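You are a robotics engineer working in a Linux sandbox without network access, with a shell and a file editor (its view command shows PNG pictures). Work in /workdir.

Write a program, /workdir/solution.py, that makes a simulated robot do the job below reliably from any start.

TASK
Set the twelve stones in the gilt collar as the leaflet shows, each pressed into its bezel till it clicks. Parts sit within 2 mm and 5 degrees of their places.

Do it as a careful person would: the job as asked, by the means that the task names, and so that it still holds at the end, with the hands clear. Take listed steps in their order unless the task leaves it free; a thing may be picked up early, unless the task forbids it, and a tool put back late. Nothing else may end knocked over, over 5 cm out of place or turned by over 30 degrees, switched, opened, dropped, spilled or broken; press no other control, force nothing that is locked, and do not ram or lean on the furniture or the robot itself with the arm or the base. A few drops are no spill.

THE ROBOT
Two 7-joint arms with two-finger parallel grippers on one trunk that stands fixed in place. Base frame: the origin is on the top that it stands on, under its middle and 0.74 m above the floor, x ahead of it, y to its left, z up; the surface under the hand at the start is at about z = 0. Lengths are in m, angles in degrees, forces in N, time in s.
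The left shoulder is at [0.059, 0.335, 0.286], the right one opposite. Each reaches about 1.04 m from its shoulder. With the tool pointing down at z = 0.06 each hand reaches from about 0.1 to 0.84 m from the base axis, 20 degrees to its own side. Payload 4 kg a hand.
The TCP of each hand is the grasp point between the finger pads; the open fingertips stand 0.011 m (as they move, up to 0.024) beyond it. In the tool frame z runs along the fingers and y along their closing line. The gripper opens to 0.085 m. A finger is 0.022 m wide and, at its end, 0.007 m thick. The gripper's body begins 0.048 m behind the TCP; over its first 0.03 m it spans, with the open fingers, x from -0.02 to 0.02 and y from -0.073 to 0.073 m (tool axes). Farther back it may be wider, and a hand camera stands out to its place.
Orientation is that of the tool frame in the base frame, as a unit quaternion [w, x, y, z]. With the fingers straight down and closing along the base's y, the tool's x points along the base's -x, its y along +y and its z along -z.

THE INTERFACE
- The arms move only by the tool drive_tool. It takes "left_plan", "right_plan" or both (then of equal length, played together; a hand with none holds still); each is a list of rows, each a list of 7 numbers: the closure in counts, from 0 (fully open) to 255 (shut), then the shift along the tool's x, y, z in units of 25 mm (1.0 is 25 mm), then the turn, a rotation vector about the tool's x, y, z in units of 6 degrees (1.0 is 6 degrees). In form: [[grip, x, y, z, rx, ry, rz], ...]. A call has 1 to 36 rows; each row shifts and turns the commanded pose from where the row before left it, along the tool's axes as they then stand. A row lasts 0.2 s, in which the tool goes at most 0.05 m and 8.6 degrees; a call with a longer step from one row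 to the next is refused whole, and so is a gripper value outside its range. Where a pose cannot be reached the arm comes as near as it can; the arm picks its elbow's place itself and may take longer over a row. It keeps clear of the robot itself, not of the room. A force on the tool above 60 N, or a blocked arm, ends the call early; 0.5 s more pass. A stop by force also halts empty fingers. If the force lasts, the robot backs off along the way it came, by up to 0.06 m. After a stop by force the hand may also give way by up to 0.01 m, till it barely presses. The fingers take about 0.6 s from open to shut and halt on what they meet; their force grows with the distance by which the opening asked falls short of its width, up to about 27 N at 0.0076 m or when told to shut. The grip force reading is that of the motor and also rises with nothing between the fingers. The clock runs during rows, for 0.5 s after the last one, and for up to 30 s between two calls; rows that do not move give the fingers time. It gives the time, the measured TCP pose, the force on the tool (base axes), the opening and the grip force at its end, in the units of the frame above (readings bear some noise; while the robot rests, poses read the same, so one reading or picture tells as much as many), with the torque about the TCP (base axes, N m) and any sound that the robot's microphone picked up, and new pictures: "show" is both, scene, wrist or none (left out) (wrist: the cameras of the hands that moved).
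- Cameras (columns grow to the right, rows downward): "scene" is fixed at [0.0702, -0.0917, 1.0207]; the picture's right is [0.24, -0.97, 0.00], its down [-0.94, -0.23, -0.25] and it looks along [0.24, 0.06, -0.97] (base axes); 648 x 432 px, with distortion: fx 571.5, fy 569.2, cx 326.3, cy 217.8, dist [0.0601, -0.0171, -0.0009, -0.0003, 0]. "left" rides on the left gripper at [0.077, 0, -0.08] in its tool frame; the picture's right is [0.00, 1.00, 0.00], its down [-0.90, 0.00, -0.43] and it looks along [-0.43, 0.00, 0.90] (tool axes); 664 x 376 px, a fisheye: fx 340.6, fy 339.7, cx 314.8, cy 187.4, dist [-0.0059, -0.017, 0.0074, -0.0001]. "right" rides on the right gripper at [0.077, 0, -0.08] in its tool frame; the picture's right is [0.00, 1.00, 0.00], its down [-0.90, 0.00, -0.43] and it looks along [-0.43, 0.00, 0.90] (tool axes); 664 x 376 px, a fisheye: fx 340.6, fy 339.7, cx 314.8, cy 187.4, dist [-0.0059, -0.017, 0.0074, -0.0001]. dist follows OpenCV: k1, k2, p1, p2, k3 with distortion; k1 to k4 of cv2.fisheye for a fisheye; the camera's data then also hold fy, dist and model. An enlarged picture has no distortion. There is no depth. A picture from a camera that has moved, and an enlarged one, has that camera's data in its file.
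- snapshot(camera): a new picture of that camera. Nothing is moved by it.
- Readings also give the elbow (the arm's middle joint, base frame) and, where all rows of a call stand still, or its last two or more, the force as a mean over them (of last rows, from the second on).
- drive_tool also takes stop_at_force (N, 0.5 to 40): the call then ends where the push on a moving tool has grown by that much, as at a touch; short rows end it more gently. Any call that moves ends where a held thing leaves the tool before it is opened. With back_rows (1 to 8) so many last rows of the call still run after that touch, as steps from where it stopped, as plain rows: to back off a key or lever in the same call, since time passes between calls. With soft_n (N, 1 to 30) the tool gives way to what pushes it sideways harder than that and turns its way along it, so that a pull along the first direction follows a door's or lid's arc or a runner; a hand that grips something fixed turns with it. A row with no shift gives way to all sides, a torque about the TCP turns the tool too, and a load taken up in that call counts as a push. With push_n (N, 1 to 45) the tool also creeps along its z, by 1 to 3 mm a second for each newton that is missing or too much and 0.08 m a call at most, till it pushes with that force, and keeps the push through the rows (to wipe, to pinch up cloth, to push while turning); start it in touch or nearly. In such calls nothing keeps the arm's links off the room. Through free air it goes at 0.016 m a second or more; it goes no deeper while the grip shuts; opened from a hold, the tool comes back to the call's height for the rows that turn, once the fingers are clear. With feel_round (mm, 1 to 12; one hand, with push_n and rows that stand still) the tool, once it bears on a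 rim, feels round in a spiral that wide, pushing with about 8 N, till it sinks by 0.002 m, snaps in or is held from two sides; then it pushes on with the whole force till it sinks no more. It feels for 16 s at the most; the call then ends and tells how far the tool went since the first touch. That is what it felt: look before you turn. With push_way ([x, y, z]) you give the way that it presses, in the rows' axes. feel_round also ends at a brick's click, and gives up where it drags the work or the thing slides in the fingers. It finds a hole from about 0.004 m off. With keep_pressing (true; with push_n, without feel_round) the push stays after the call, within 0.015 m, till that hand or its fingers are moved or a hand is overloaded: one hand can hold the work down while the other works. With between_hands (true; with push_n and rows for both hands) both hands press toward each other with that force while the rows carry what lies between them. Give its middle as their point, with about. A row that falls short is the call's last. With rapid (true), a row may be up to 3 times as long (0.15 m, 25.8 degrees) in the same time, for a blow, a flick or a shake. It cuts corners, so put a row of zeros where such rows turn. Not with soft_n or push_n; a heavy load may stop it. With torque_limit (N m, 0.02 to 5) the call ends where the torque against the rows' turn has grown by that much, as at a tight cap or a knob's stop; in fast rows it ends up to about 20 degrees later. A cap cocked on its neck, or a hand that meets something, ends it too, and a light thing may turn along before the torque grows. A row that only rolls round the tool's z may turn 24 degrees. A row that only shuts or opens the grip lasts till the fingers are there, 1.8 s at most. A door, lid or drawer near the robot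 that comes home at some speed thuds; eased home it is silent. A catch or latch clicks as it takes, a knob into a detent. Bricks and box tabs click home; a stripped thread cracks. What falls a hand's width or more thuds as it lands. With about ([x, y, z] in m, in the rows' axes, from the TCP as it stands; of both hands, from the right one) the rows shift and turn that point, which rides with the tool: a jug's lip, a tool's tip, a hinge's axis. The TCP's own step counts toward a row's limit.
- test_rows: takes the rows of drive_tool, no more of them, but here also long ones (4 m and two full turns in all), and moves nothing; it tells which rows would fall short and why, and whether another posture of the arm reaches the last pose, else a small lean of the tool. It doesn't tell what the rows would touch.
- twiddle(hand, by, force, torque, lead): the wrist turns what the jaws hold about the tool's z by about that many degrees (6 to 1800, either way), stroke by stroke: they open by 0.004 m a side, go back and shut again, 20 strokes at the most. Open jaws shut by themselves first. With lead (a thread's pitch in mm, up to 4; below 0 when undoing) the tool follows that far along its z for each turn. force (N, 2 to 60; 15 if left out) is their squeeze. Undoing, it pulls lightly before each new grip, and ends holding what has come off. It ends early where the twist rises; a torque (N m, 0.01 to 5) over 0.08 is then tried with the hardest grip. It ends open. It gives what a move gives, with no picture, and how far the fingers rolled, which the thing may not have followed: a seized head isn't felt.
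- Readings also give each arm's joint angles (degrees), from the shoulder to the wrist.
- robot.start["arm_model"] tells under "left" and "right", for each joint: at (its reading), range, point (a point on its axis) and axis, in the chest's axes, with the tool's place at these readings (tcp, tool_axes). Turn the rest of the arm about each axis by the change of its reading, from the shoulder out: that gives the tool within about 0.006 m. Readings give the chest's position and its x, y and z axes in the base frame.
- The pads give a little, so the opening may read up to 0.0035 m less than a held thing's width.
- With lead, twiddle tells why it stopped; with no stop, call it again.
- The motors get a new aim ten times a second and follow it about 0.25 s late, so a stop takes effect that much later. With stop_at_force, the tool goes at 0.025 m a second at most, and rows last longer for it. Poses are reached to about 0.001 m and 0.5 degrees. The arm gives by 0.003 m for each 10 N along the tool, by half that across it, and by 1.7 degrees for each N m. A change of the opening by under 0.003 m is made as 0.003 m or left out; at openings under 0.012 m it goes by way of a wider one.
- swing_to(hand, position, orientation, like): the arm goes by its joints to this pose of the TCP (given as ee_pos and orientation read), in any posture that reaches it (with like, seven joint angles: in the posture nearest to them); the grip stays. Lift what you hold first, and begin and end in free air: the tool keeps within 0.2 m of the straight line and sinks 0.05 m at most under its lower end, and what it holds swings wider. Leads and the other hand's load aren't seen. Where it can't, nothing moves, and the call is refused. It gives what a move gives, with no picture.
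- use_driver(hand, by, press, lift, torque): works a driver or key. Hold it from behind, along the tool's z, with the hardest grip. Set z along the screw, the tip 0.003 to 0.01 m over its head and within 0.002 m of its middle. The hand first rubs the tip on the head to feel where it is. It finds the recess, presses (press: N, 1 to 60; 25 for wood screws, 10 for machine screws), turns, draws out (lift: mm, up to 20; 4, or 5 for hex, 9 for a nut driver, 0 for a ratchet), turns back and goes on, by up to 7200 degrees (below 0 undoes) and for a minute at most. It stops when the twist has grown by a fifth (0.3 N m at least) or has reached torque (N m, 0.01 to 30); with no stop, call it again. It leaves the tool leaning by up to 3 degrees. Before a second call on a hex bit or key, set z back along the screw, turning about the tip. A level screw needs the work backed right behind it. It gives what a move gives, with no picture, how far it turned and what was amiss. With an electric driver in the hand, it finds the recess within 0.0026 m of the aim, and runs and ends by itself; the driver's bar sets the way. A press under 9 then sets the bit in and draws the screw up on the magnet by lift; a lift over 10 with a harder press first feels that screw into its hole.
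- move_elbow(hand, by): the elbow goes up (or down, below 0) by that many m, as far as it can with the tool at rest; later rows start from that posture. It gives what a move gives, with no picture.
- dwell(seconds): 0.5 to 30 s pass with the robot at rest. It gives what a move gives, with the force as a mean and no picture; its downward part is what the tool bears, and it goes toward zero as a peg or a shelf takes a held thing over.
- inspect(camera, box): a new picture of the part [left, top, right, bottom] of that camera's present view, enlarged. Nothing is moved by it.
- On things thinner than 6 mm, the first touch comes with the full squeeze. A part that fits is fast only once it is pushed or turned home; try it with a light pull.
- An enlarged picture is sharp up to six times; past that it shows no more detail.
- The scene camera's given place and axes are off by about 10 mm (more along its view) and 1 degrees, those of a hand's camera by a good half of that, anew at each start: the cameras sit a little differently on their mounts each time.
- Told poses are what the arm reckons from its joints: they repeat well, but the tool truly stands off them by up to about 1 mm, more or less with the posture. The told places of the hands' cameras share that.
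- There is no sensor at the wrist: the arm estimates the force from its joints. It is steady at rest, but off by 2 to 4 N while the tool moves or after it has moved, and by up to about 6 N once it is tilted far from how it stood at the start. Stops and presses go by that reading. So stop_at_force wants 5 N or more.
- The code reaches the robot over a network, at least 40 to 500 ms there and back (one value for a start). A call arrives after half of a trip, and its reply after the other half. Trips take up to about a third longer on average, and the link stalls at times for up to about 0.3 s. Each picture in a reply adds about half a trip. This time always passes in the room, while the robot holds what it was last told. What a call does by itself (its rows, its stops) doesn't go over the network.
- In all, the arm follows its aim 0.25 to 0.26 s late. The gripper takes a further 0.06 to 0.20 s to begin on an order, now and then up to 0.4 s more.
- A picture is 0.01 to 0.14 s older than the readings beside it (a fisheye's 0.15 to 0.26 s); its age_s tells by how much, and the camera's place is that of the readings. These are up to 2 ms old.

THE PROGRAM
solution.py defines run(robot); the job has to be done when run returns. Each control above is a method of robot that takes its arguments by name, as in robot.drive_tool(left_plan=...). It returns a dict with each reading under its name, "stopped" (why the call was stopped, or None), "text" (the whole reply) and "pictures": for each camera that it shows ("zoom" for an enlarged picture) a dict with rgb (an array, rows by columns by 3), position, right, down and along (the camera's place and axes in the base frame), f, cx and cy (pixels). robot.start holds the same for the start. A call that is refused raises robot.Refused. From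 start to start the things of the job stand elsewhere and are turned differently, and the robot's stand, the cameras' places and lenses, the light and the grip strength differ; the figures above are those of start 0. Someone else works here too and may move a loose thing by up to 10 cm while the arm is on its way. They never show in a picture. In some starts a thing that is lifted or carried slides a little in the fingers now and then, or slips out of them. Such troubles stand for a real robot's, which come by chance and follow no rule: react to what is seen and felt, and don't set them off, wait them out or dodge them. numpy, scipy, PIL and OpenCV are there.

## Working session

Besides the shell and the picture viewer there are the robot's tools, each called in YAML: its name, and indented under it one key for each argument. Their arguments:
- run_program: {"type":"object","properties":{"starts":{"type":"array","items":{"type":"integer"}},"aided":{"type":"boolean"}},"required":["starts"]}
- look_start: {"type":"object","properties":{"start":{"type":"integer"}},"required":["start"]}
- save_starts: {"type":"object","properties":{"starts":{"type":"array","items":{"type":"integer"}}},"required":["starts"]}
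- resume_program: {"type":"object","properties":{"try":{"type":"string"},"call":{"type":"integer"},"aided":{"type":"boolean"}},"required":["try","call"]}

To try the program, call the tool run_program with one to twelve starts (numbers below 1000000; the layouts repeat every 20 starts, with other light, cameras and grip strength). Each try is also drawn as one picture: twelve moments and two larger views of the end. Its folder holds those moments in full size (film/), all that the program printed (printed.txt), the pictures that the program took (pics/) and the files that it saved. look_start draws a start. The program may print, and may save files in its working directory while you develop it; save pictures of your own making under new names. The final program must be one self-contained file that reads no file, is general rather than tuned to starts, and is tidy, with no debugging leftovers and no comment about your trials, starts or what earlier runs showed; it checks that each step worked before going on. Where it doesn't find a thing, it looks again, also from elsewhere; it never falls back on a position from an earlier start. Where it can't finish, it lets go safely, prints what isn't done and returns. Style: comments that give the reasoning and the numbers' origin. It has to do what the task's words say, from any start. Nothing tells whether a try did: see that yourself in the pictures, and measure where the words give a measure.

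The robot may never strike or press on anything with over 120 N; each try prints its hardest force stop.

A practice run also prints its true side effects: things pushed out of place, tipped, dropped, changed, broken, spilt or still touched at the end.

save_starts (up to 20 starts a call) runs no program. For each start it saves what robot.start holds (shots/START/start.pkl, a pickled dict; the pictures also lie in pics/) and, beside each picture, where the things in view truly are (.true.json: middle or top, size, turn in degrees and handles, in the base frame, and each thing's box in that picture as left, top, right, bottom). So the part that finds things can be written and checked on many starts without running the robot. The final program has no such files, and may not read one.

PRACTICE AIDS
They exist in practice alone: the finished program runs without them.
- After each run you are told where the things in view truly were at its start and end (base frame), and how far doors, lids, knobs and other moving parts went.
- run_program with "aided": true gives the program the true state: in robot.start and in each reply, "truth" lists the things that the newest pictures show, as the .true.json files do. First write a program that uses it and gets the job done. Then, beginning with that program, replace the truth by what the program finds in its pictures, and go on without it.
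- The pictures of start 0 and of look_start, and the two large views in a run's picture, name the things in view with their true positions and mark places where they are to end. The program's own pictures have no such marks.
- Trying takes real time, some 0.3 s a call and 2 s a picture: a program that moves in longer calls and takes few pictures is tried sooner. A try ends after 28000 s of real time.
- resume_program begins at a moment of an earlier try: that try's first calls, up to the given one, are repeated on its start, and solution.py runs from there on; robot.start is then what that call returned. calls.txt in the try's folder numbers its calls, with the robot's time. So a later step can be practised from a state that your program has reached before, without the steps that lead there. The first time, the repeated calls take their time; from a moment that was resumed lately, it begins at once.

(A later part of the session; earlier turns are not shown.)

View /workdir/tmp/a.png

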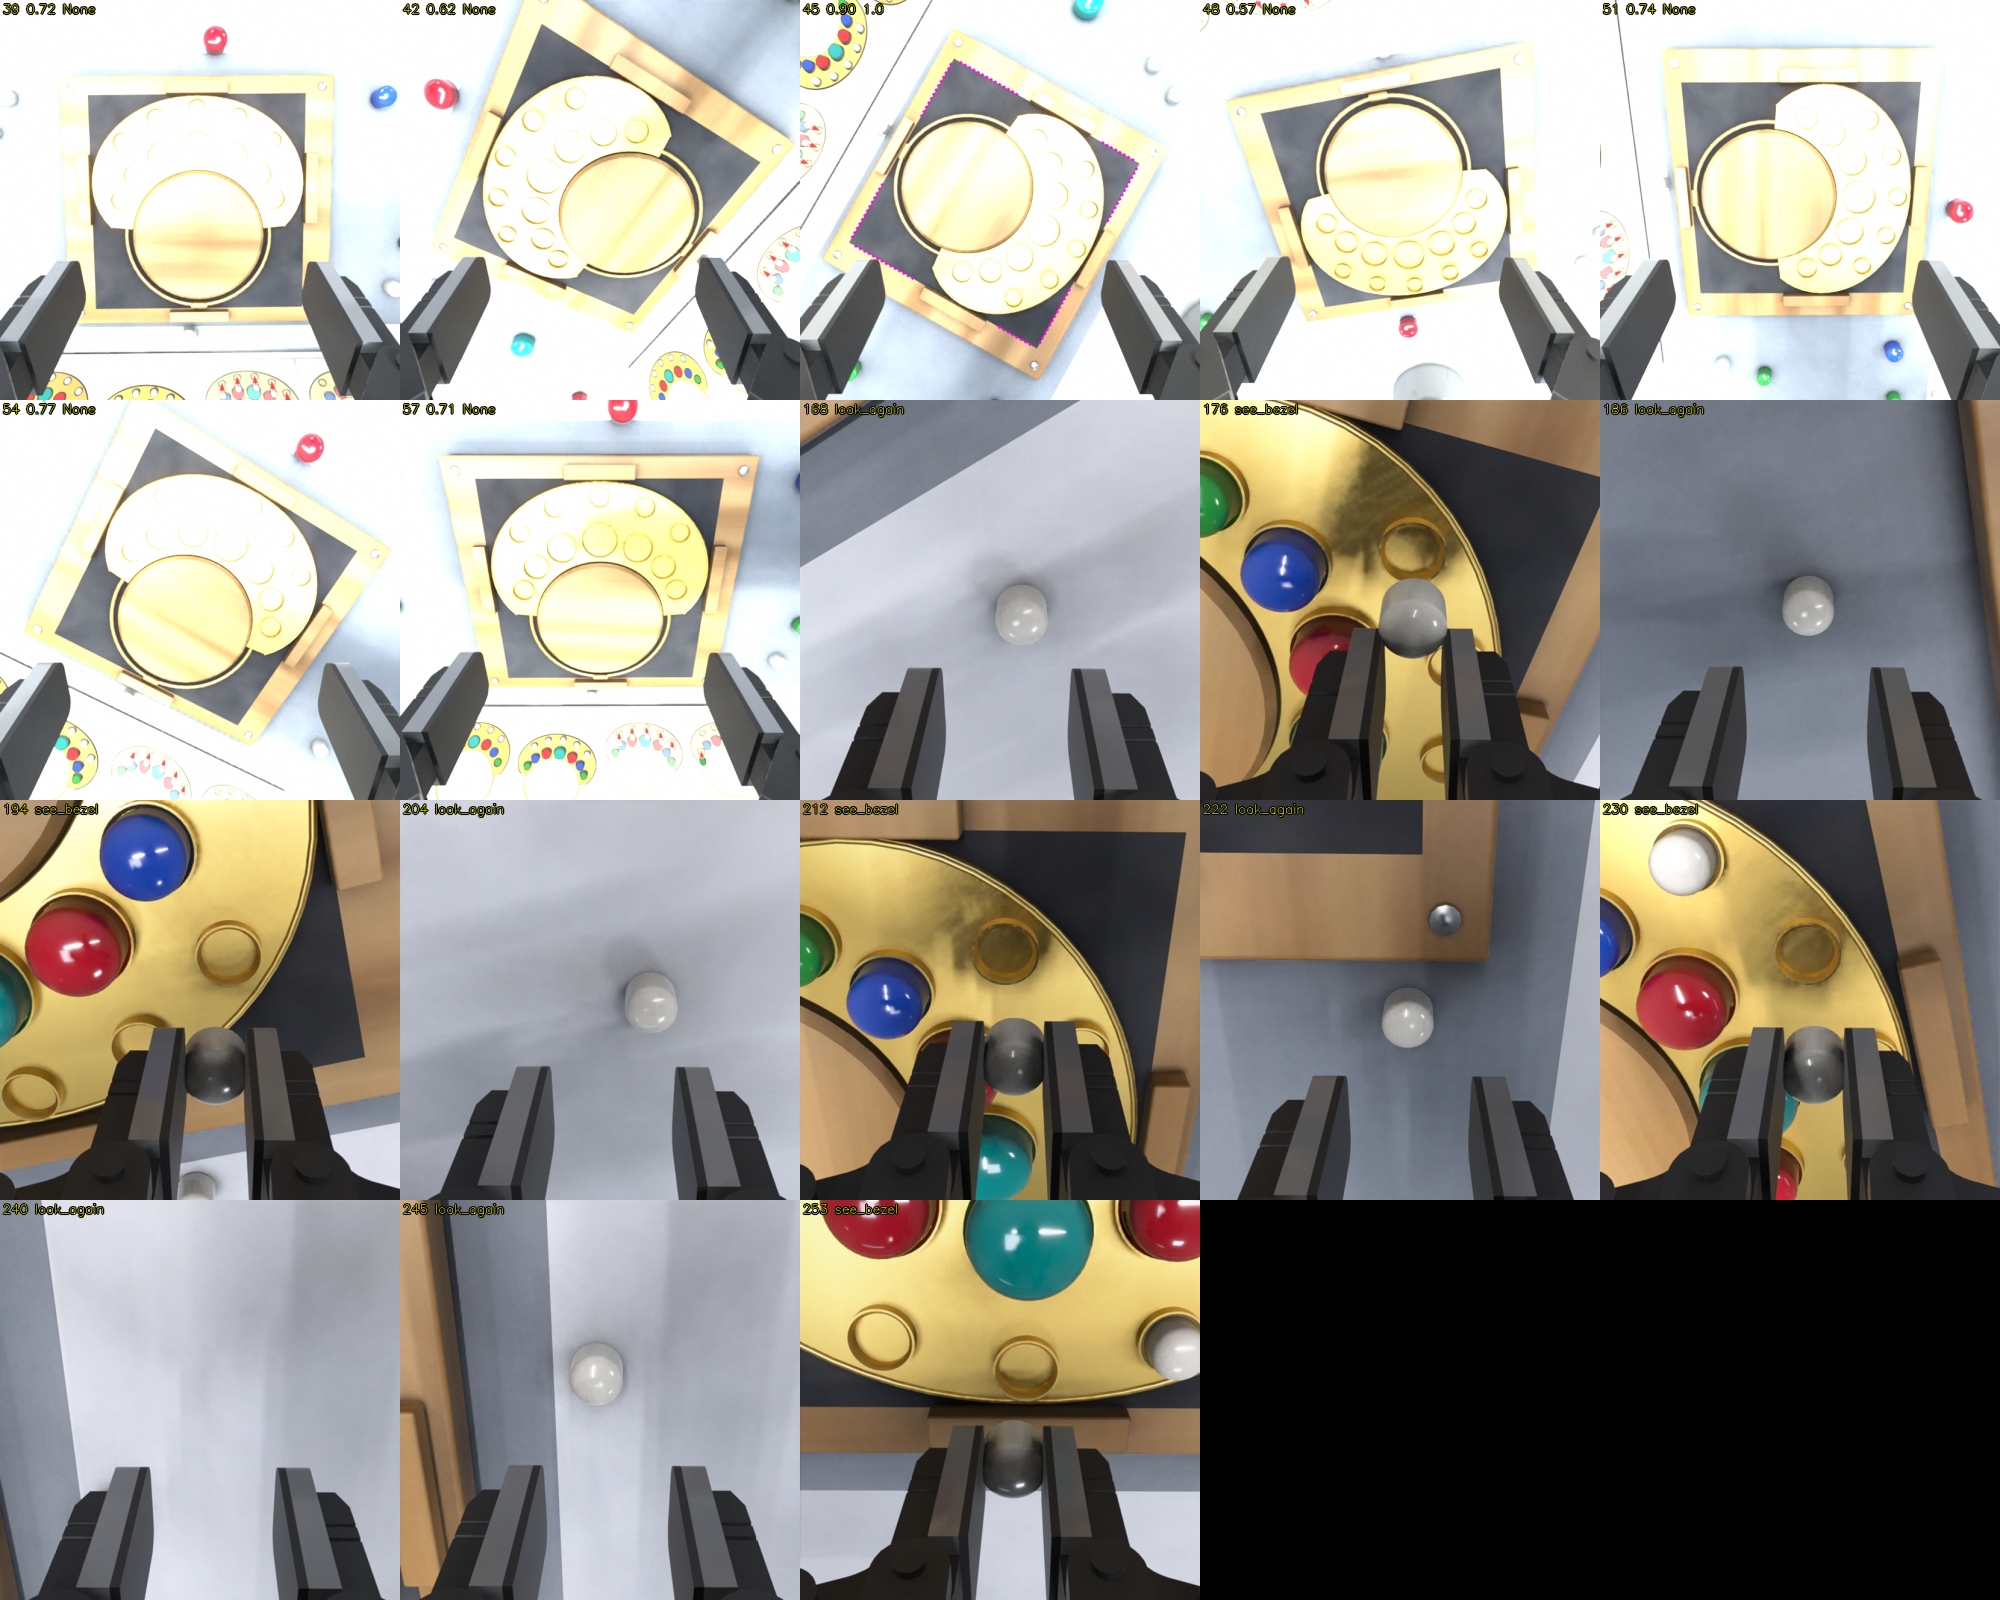

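```bash
cd /workdir; ls; wc -l src/*.py; cat src/p1_head.py src/p2_view.py
```

```text
dev
pics
runs
shots
solution.py
src
start0
tmp
tools_mont.py
  133 src/p1_head.py
  200 src/p2_view.py
  109 src/p3_stone.py
  429 src/p4_arm.py
  493 src/p5_job.py
 1364 total
"""Set the twelve stones in the gilt collar, in the order of the leaflet.

The program finds the jig, calibrates each hand's camera on it, finds the leaflet (an obstacle)
and the stones, and then takes one stone after the other: look, grip, carry low, look at stone
and bezel in one picture, lower to a touch, press till the click is heard.

A pose is [x, y, z, yaw, pitch] of the TCP (m, degrees). At yaw and pitch 0 the fingers point
down and the camera is on the robot's side; pitch leans the hand about its closing line.
The jig's frame has its origin under the collar's middle, u toward the leaflet, v to the left.
"""
from collections import namedtuple

import cv2
import numpy as np
from scipy.ndimage import gaussian_filter, map_coordinates
from scipy.optimize import least_squares
from scipy.spatial.transform import Rotation

MM = 0.001
UP = np.array([0.0, 0.0, 1.0])

# Sizes of the parts, measured in calibrated close-ups and by touch. A stone is a cylinder with a
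# dome; hue is that of its colour on the usual wheel of 360 degrees.
Kind = namedtuple('Kind', 'name radius height hue')
TEAL = Kind('teal', 15.0 * MM, 18.0 * MM, 178)
RED = Kind('red', 12.5 * MM, 17.0 * MM, 356)
BLUE = Kind('blue', 10.5 * MM, 16.0 * MM, 226)
GREEN = Kind('green', 9.0 * MM, 15.0 * MM, 128)
WHITE = Kind('white', 7.5 * MM, 14.3 * MM, None)
KINDS = (TEAL, RED, BLUE, GREEN, WHITE)
STONE_CHAMFER, STONE_WALL = 0.7 * MM, 10.2 * MM   # where the cylinder begins and ends

# The bezels in the order of the leaflet's steps, with their places (u, v in mm) on the collar.
Bezel = namedtuple('Bezel', 'kind u v')
BEZELS = [Bezel(kind, u * MM, v * MM) for kind, u, v in (
    (TEAL, -55.0, 0.0), (RED, -47.5, -35.3), (RED, -47.5, 35.3),
    (BLUE, -28.9, -60.65), (BLUE, -28.9, 60.65), (GREEN, -4.9, -75.3), (GREEN, -4.9, 75.3),
    (WHITE, -61.75, -73.1), (WHITE, -84.2, -39.9), (WHITE, -92.9, 0.0), (WHITE, -84.2, 39.9),
    (WHITE, -61.75, 73.1))]
FLOOR, RIM = 18.6 * MM, 21.9 * MM         # heights of a bezel's floor and rim over the table
THROAT, MOUTH, LIP = 0.27 * MM, 1.1 * MM, 1.8 * MM   # its radii, less the stone's, from the floor out
BOARD = np.array([125.0, 133.5, 15.5]) * MM   # the jig's board: half sizes, and its top
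FELT = np.array([107.9, 106.5]) * MM          # half sizes of the dark felt on it
DISC_U, DISC_RADIUS, JIG_TOP = 32 * MM, 62 * MM, 24 * MM   # the wooden neck; stops are as high

# The leaflet leans back by 30 degrees. Its printed stones: kind, mm to the left, mm up.
LEAFLET_HALF_WIDTH, LEAFLET_HEIGHT, LEAFLET_LEAN = 0.21, 0.265, 30.0
LEAFLET_MARKS = ((TEAL, 16, 226), (RED, -85, 226), (BLUE, -185, 226), (TEAL, 51, 176),
                 (GREEN, 117, 110), (TEAL, 156, 35), (TEAL, 54, 35), (TEAL, -48, 46),
                 (TEAL, -152, 36), (RED, -33, 50), (RED, -63, 47), (RED, -136, 39),
                 (RED, -167, 39), (RED, 171, 39), (RED, 140, 35))

# The hand, from the robot's description.
FULL_OPENING = 0.0852
CAMERA = np.array([0.077, 0.0, -0.08])
CAMERA_ALONG = np.array([-0.43, 0.0, 0.903])

# The fingertips stay this far over a stone's foot: they then hold 5 mm of its wall, and still
# clear the rim by 2 mm when the stone is home.
TIP_HEIGHT = 5.5 * MM
# A carried stone's foot passes 9 mm over the tallest set stone, and has not far to fall.
CARRY_HEIGHT = 46 * MM


class Trouble(Exception):
    """A step did not work; the message says what was seen."""


class Frame:
    """A place and a turn (degrees) on the table."""

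    def __init__(self, x, y, yaw):
        self.values = np.array([x, y, yaw])
        self.origin, self.yaw = np.array([x, y, 0.0]), yaw
        self.axes = Rotation.from_euler('z', yaw, degrees=True).as_matrix()

    def to_base(self, points):
        return np.asarray(points) @ self.axes.T + self.origin

    def from_base(self, points):
        return (np.asarray(points) - self.origin) @ self.axes


def norm(vectors):
    return np.linalg.norm(vectors, axis=-1)


def unit(vectors):
    return vectors / np.maximum(norm(vectors), 1e-12)[..., None]


def wrap(degrees):
    return (degrees + 180.0) % 360.0 - 180.0


def ramp(values, low, high):
    return np.clip((values - low) / (high - low), 0.0, 1.0)


def grid(*axes):
    """All combinations of the given values, one in each row."""
    return np.stack(np.meshgrid(*axes, indexing='ij'), -1).reshape(-1, len(axes)).astype(float)


def circle(count):
    angle = np.linspace(0, 2 * np.pi, count, endpoint=False)
    return np.stack([np.cos(angle), np.sin(angle), 0 * angle], -1)


def tool_axes(poses):
    """The tool's axes, as columns, for a pose or an array of poses."""
    yaw, pitch = np.radians(poses[..., 3]), np.radians(poses[..., 4])
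    y = np.stack([-np.sin(yaw), np.cos(yaw), 0 * yaw], -1)
    z = -np.stack([np.cos(yaw) * np.sin(pitch), np.sin(yaw) * np.sin(pitch), np.cos(pitch)], -1)
    return np.stack([np.cross(y, z), y, z], -1)


def poses_for(places, turns, point):
    """Poses with these turns [yaw, pitch] that bring a point of the tool frame to the places."""
    poses = np.column_stack([np.zeros((len(turns), 3)), turns])
    poses[:, :3] = places - (tool_axes(poses) @ np.asarray(point)[..., None])[..., 0]
    return poses


def raised(poses, by):
    return poses + np.multiply.outer(by, [0, 0, 1, 0, 0])


def tip_reach(opening):
    """How far the fingertips stand beyond the TCP: they swing on links 57 mm long."""
    return np.sqrt(0.0571 ** 2 - (opening / 2 - 0.005) ** 2) - 0.0328


# ------------------------------------------------------------------------------------ seeing

class View:
    """A picture and its camera. mount corrects the told place and axes, in the camera's axes."""

    def __init__(self, picture, mount=np.zeros(6)):
        self.picture = picture
        self.rgb = picture['rgb']
        # Brightness, yellow over blue and red over green, as logarithms, so that steps in them do
        # not change with the light. Yellow weighs most: a white stone is just 7 % creamier than
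        # the table, but is so in any shadow.
        mix = np.array([[1, 1, 1], [6, 6, -12], [3, -3, 0]], np.float32) / 3
        self.tones = np.log(self.rgb.astype(np.float32) + 15) @ mix.T
        told = np.array([picture['right'], picture['down'], picture['along']]).T
        self.origin = np.array(picture['position']) + told @ mount[:3]
        self.axes = told @ Rotation.from_rotvec(mount[3:]).as_matrix()

    def project(self, points):
        picture = self.picture
        x, y, z = np.moveaxis((points - self.origin) @ self.axes, -1, 0)
        if picture.get('model') == 'fisheye':
            aside = np.hypot(x, y) + 1e-12
            angle = np.minimum(np.arctan2(aside, z), 1.5)
            scale = angle * np.polyval([*picture['dist'][::-1], 1], angle ** 2) / aside
            x, y = x * scale, y * scale
        else:
            x, y = (np.clip(w / np.maximum(z, 1e-6), -3, 3) for w in (x, y))
            if 'dist' in picture:
                k1, k2, p1, p2, k3 = picture['dist']
                r2 = np.minimum(x * x + y * y, 1.0)
                scale = np.polyval([k3, k2, k1, 1], r2)
                x, y = (x * scale + 2 * p1 * x * y + p2 * (r2 + 2 * x * x),
                        y * scale + 2 * p2 * x * y + p1 * (r2 + 2 * y * y))
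        return np.stack([picture['f'] * x + picture['cx'],
                         picture.get('fy', picture['f']) * y + picture['cy']], -1)

    def shows(self, points, border=2):
        pixels = self.project(points)
        size = np.array(self.rgb.shape[1::-1])
        return ((pixels >= border) & (pixels < size - 1 - border)).all(-1)

    def pixels_per_mm(self, point):
        return self.picture['f'] * MM / norm(point - self.origin)


def sample(image, pixels):
    """The image's values at a 2-D array of pixel positions; 0 outside the image."""
    pixels = pixels.astype(np.float32)
    return cv2.remap(image, pixels[..., 0], pixels[..., 1], cv2.INTER_LINEAR)


def table_map(frame, half, step, height):
    """Points of a level square round the frame's origin, as rows along u by columns along v."""
    along = np.arange(-round(half / step), round(half / step) + 1) * step
    return frame.to_base(grid(along, along, [height])).reshape(len(along), len(along), 3)


def balanced(rgb):
    """Colours with the cast taken out: table, mat and paper, the least colourful, are grey."""
    image = rgb.astype(np.float32) + 4
    some = image[::4, ::4].reshape(-1, 3)
    tint = some / some.mean(1, keepdims=True)
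    grey = (np.ptp(tint, axis=1) < 0.4) & (some.mean(1) > 60)
    return image / np.median(tint[grey], axis=0) if grey.mean() > 0.03 else image


def colour_maps(rgb):
    """For each kind of stone, how much each pixel has its colour (0 to 1)."""
    hue, saturation, value = cv2.split(cv2.cvtColor(balanced(rgb), cv2.COLOR_RGB2HSV))
    vivid = ramp(saturation, 0.22, 0.42) * ramp(value * saturation, 8, 20)
    maps = {kind: vivid * ramp(abs(wrap(hue - kind.hue)), *((20, 12) if kind is RED else (28, 18)))
            for kind in KINDS if kind is not WHITE}
    maps[WHITE] = ramp(saturation, 0.42, 0.3) * ramp(value, 35, 55)
    return {kind: image.astype(np.float32) for kind, image in maps.items()}


def find_jig(view, guess, reach, turns):
    """Match a plan of the jig, warm wood and dark felt, within reach of the guess and at these
    turns from it. Returns the jig's frame and a score: 2 is a perfect match, 0 is none."""
    step, half = 2.5 * MM, 0.2
    points = table_map(guess, reach + half, step, BOARD[2])
    image = balanced(view.rgb)
    wood = ramp((image[..., 0] - image[..., 2]) / (image[..., 0] + image[..., 2]), 0.1, 0.22)
    light = image.mean(-1)
    dark = ramp(light / np.percentile(light, 70), 0.62, 0.42) * (1 - wood)
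    maps = [sample(m.astype(np.float32), view.project(points)) for m in (wood, dark)]
    best = (guess, -1.0)
    for turn in turns:
        u, v, _ = np.moveaxis(table_map(Frame(0, 0, -turn), half, step, 0), -1, 0)
        on_board = np.maximum(abs(u) - BOARD[0], abs(v) - BOARD[1])
        around = (on_board > 0.004) & (on_board < 0.025)
        inner = (abs(u) < FELT[0]) & (abs(v) < FELT[1])
        disc = np.hypot(u - DISC_U, v) < DISC_RADIUS + 0.006
        plate = (np.hypot((u + 0.02) / 0.086, v / 0.104) < 1) & (u < 0.022)
        felt, timber = inner & ~disc & ~plate, ((on_board < 0) & ~inner) | disc
        score = 0
        for seen, plus, minus in zip(maps, (timber, felt), (felt | around, timber | plate)):
            weights = (plus / plus.sum() - minus / minus.sum()).astype(np.float32)
            score = score + cv2.matchTemplate(seen, weights, cv2.TM_CCORR)
        row, column = np.unravel_index(score.argmax(), score.shape)
        if score[row, column] > best[1]:
            x, y, _ = points[row + len(u) // 2, column + len(u) // 2]
            best = (Frame(x, y, wrap(guess.yaw + turn)), float(score[row, column]))
    return best


def felt_outline():
    """Points on the felt's edge where stops and collar leave it bare, and the way out of it."""
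    points, outward = [], []
    for side in (1, -1):
        for v in np.r_[-100:-39:5, 40:101:5] * MM:
            points.append([side * FELT[0], v, BOARD[2]])
            outward.append([side, 0, 0])
        for u in np.r_[-100:-64:5, 35:101:5] * MM:
            points.append([u, side * FELT[1], BOARD[2]])
            outward.append([0, side, 0])
    return np.array(points), np.array(outward, float)


def edge_normals(view, points, brighter):
    """Pixels of points on level edges, and the unit vectors across them to the brighter side."""
    pixels = view.project(points)
    along = unit(view.project(points + np.cross(UP, brighter) * MM) - pixels)
    across = view.project(points + brighter * MM) - pixels
    return pixels, unit(across - along * (across * along).sum(-1, keepdims=True))


def find_edges(view, points, brighter, reach):
    """Look across each edge point for the steepest rise in brightness within reach. Returns
    which points have one, its pixel, and the way across."""
    light = gaussian_filter(np.log(view.rgb[..., :2].mean(-1) + 20), 0.9)
    pixels, across = edge_normals(view, points, brighter)
    span = reach / MM * view.pixels_per_mm(points.mean(0)) + 1
    offsets = np.arange(-span, span, 0.2)
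    line = pixels[:, None] + across[:, None] * offsets[:, None]
    profile = map_coordinates(light, [line[..., 1], line[..., 0]], order=1, cval=np.nan)
    rise = np.nan_to_num(profile[:, 6:] - profile[:, :-6], nan=-1)
    at = rise.argmax(1)
    found = (rise.max(1) > 0.05) & (rise.min(1) > -1) & (at > 0) & (at < rise.shape[1] - 1)
    return found, (pixels + across * offsets[at + 3, None])[found], across[found]


def measure_felt(picture, mount, guess):
    """The felt's edge in one picture, as find_edges gives it. The camera's place may still be a
    centimetre off, so the outline is free to shift and tilt till it lies on the edges."""
    view = View(picture, mount)
    jig, score = find_jig(view, guess, 0.05, np.arange(-6, 6.1, 1.5))
    if score < 0.9:
        return None
    outline, outward = felt_outline()

    def placed(move):
        return jig.to_base(Rotation.from_rotvec(move[3:]).apply(outline) + move[:3])

    def misfit(move):
        off = ((view.project(placed(move)[found]) - pixels) * across).sum(1)
        return np.r_[off, move[:3] / 0.02, move[3:] / 0.03]

    move = np.zeros(6)
    for reach in (7 * MM, 3 * MM, 1.2 * MM):
        found, pixels, across = find_edges(view, placed(move), outward @ jig.axes.T, reach)
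        move = least_squares(misfit, move, loss='soft_l1', f_scale=0.5, x_scale=0.01).x
    return (found, pixels, across) if found.mean() > 0.45 else None


def fit_mount(sights, jig):
    """The camera's mount and the jig's frame that explain the felt's edges in all the sights
    (picture, edges), and the typical misfit in pixels."""
    outline, _ = felt_outline()

    def misfit(values):
        points = Frame(*values[6:]).to_base(outline)
        off = [((View(picture, values[:6]).project(points[found]) - pixels) * across).sum(1)
               for picture, (found, pixels, across) in sights]
        # The mount is known to about 6 mm and 0.6 degrees; this holds what the sights leave free.
        return np.concatenate(off + [values[:3] / 0.003, values[3:6] / 0.005])

    fit = least_squares(misfit, np.r_[np.zeros(6), jig.values], loss='soft_l1',
                        x_scale=[0.01] * 8 + [1.0])
    return fit.x[:6], Frame(*fit.x[6:]), float(np.median(abs(fit.fun)))


def find_leaflet(view, jig):
    """Try the places behind the jig for the one where the leaflet's printed stones fall on their
    colours. Returns the frame of the middle of its foot, and the share of marks that agree."""
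    blur = 2.5 * view.pixels_per_mm(jig.to_base([0.2, 0, 0.05]))
    maps = {kind: gaussian_filter(m, blur) for kind, m in colour_maps(view.rgb).items()}
    best = (None, -1.0)
    places = jig.to_base(grid(np.arange(0.12, 0.24, 0.0015), np.arange(-0.16, 0.16, 0.002), [0]))
    lean = np.tan(np.radians(LEAFLET_LEAN))
    for yaw in jig.yaw + np.arange(-10, 10.1, 0.5):
        score = 0
        for kind, left, up in LEAFLET_MARKS:
            mark = Frame(0, 0, yaw).to_base(np.array([up * lean, left, up]) * MM)
            score = score + sample(maps[kind], view.project(places + mark)[None])[0]
        if score.max() / len(LEAFLET_MARKS) > best[1]:
            best = (Frame(*places[score.argmax(), :2], yaw), score.max() / len(LEAFLET_MARKS))
    return best
```

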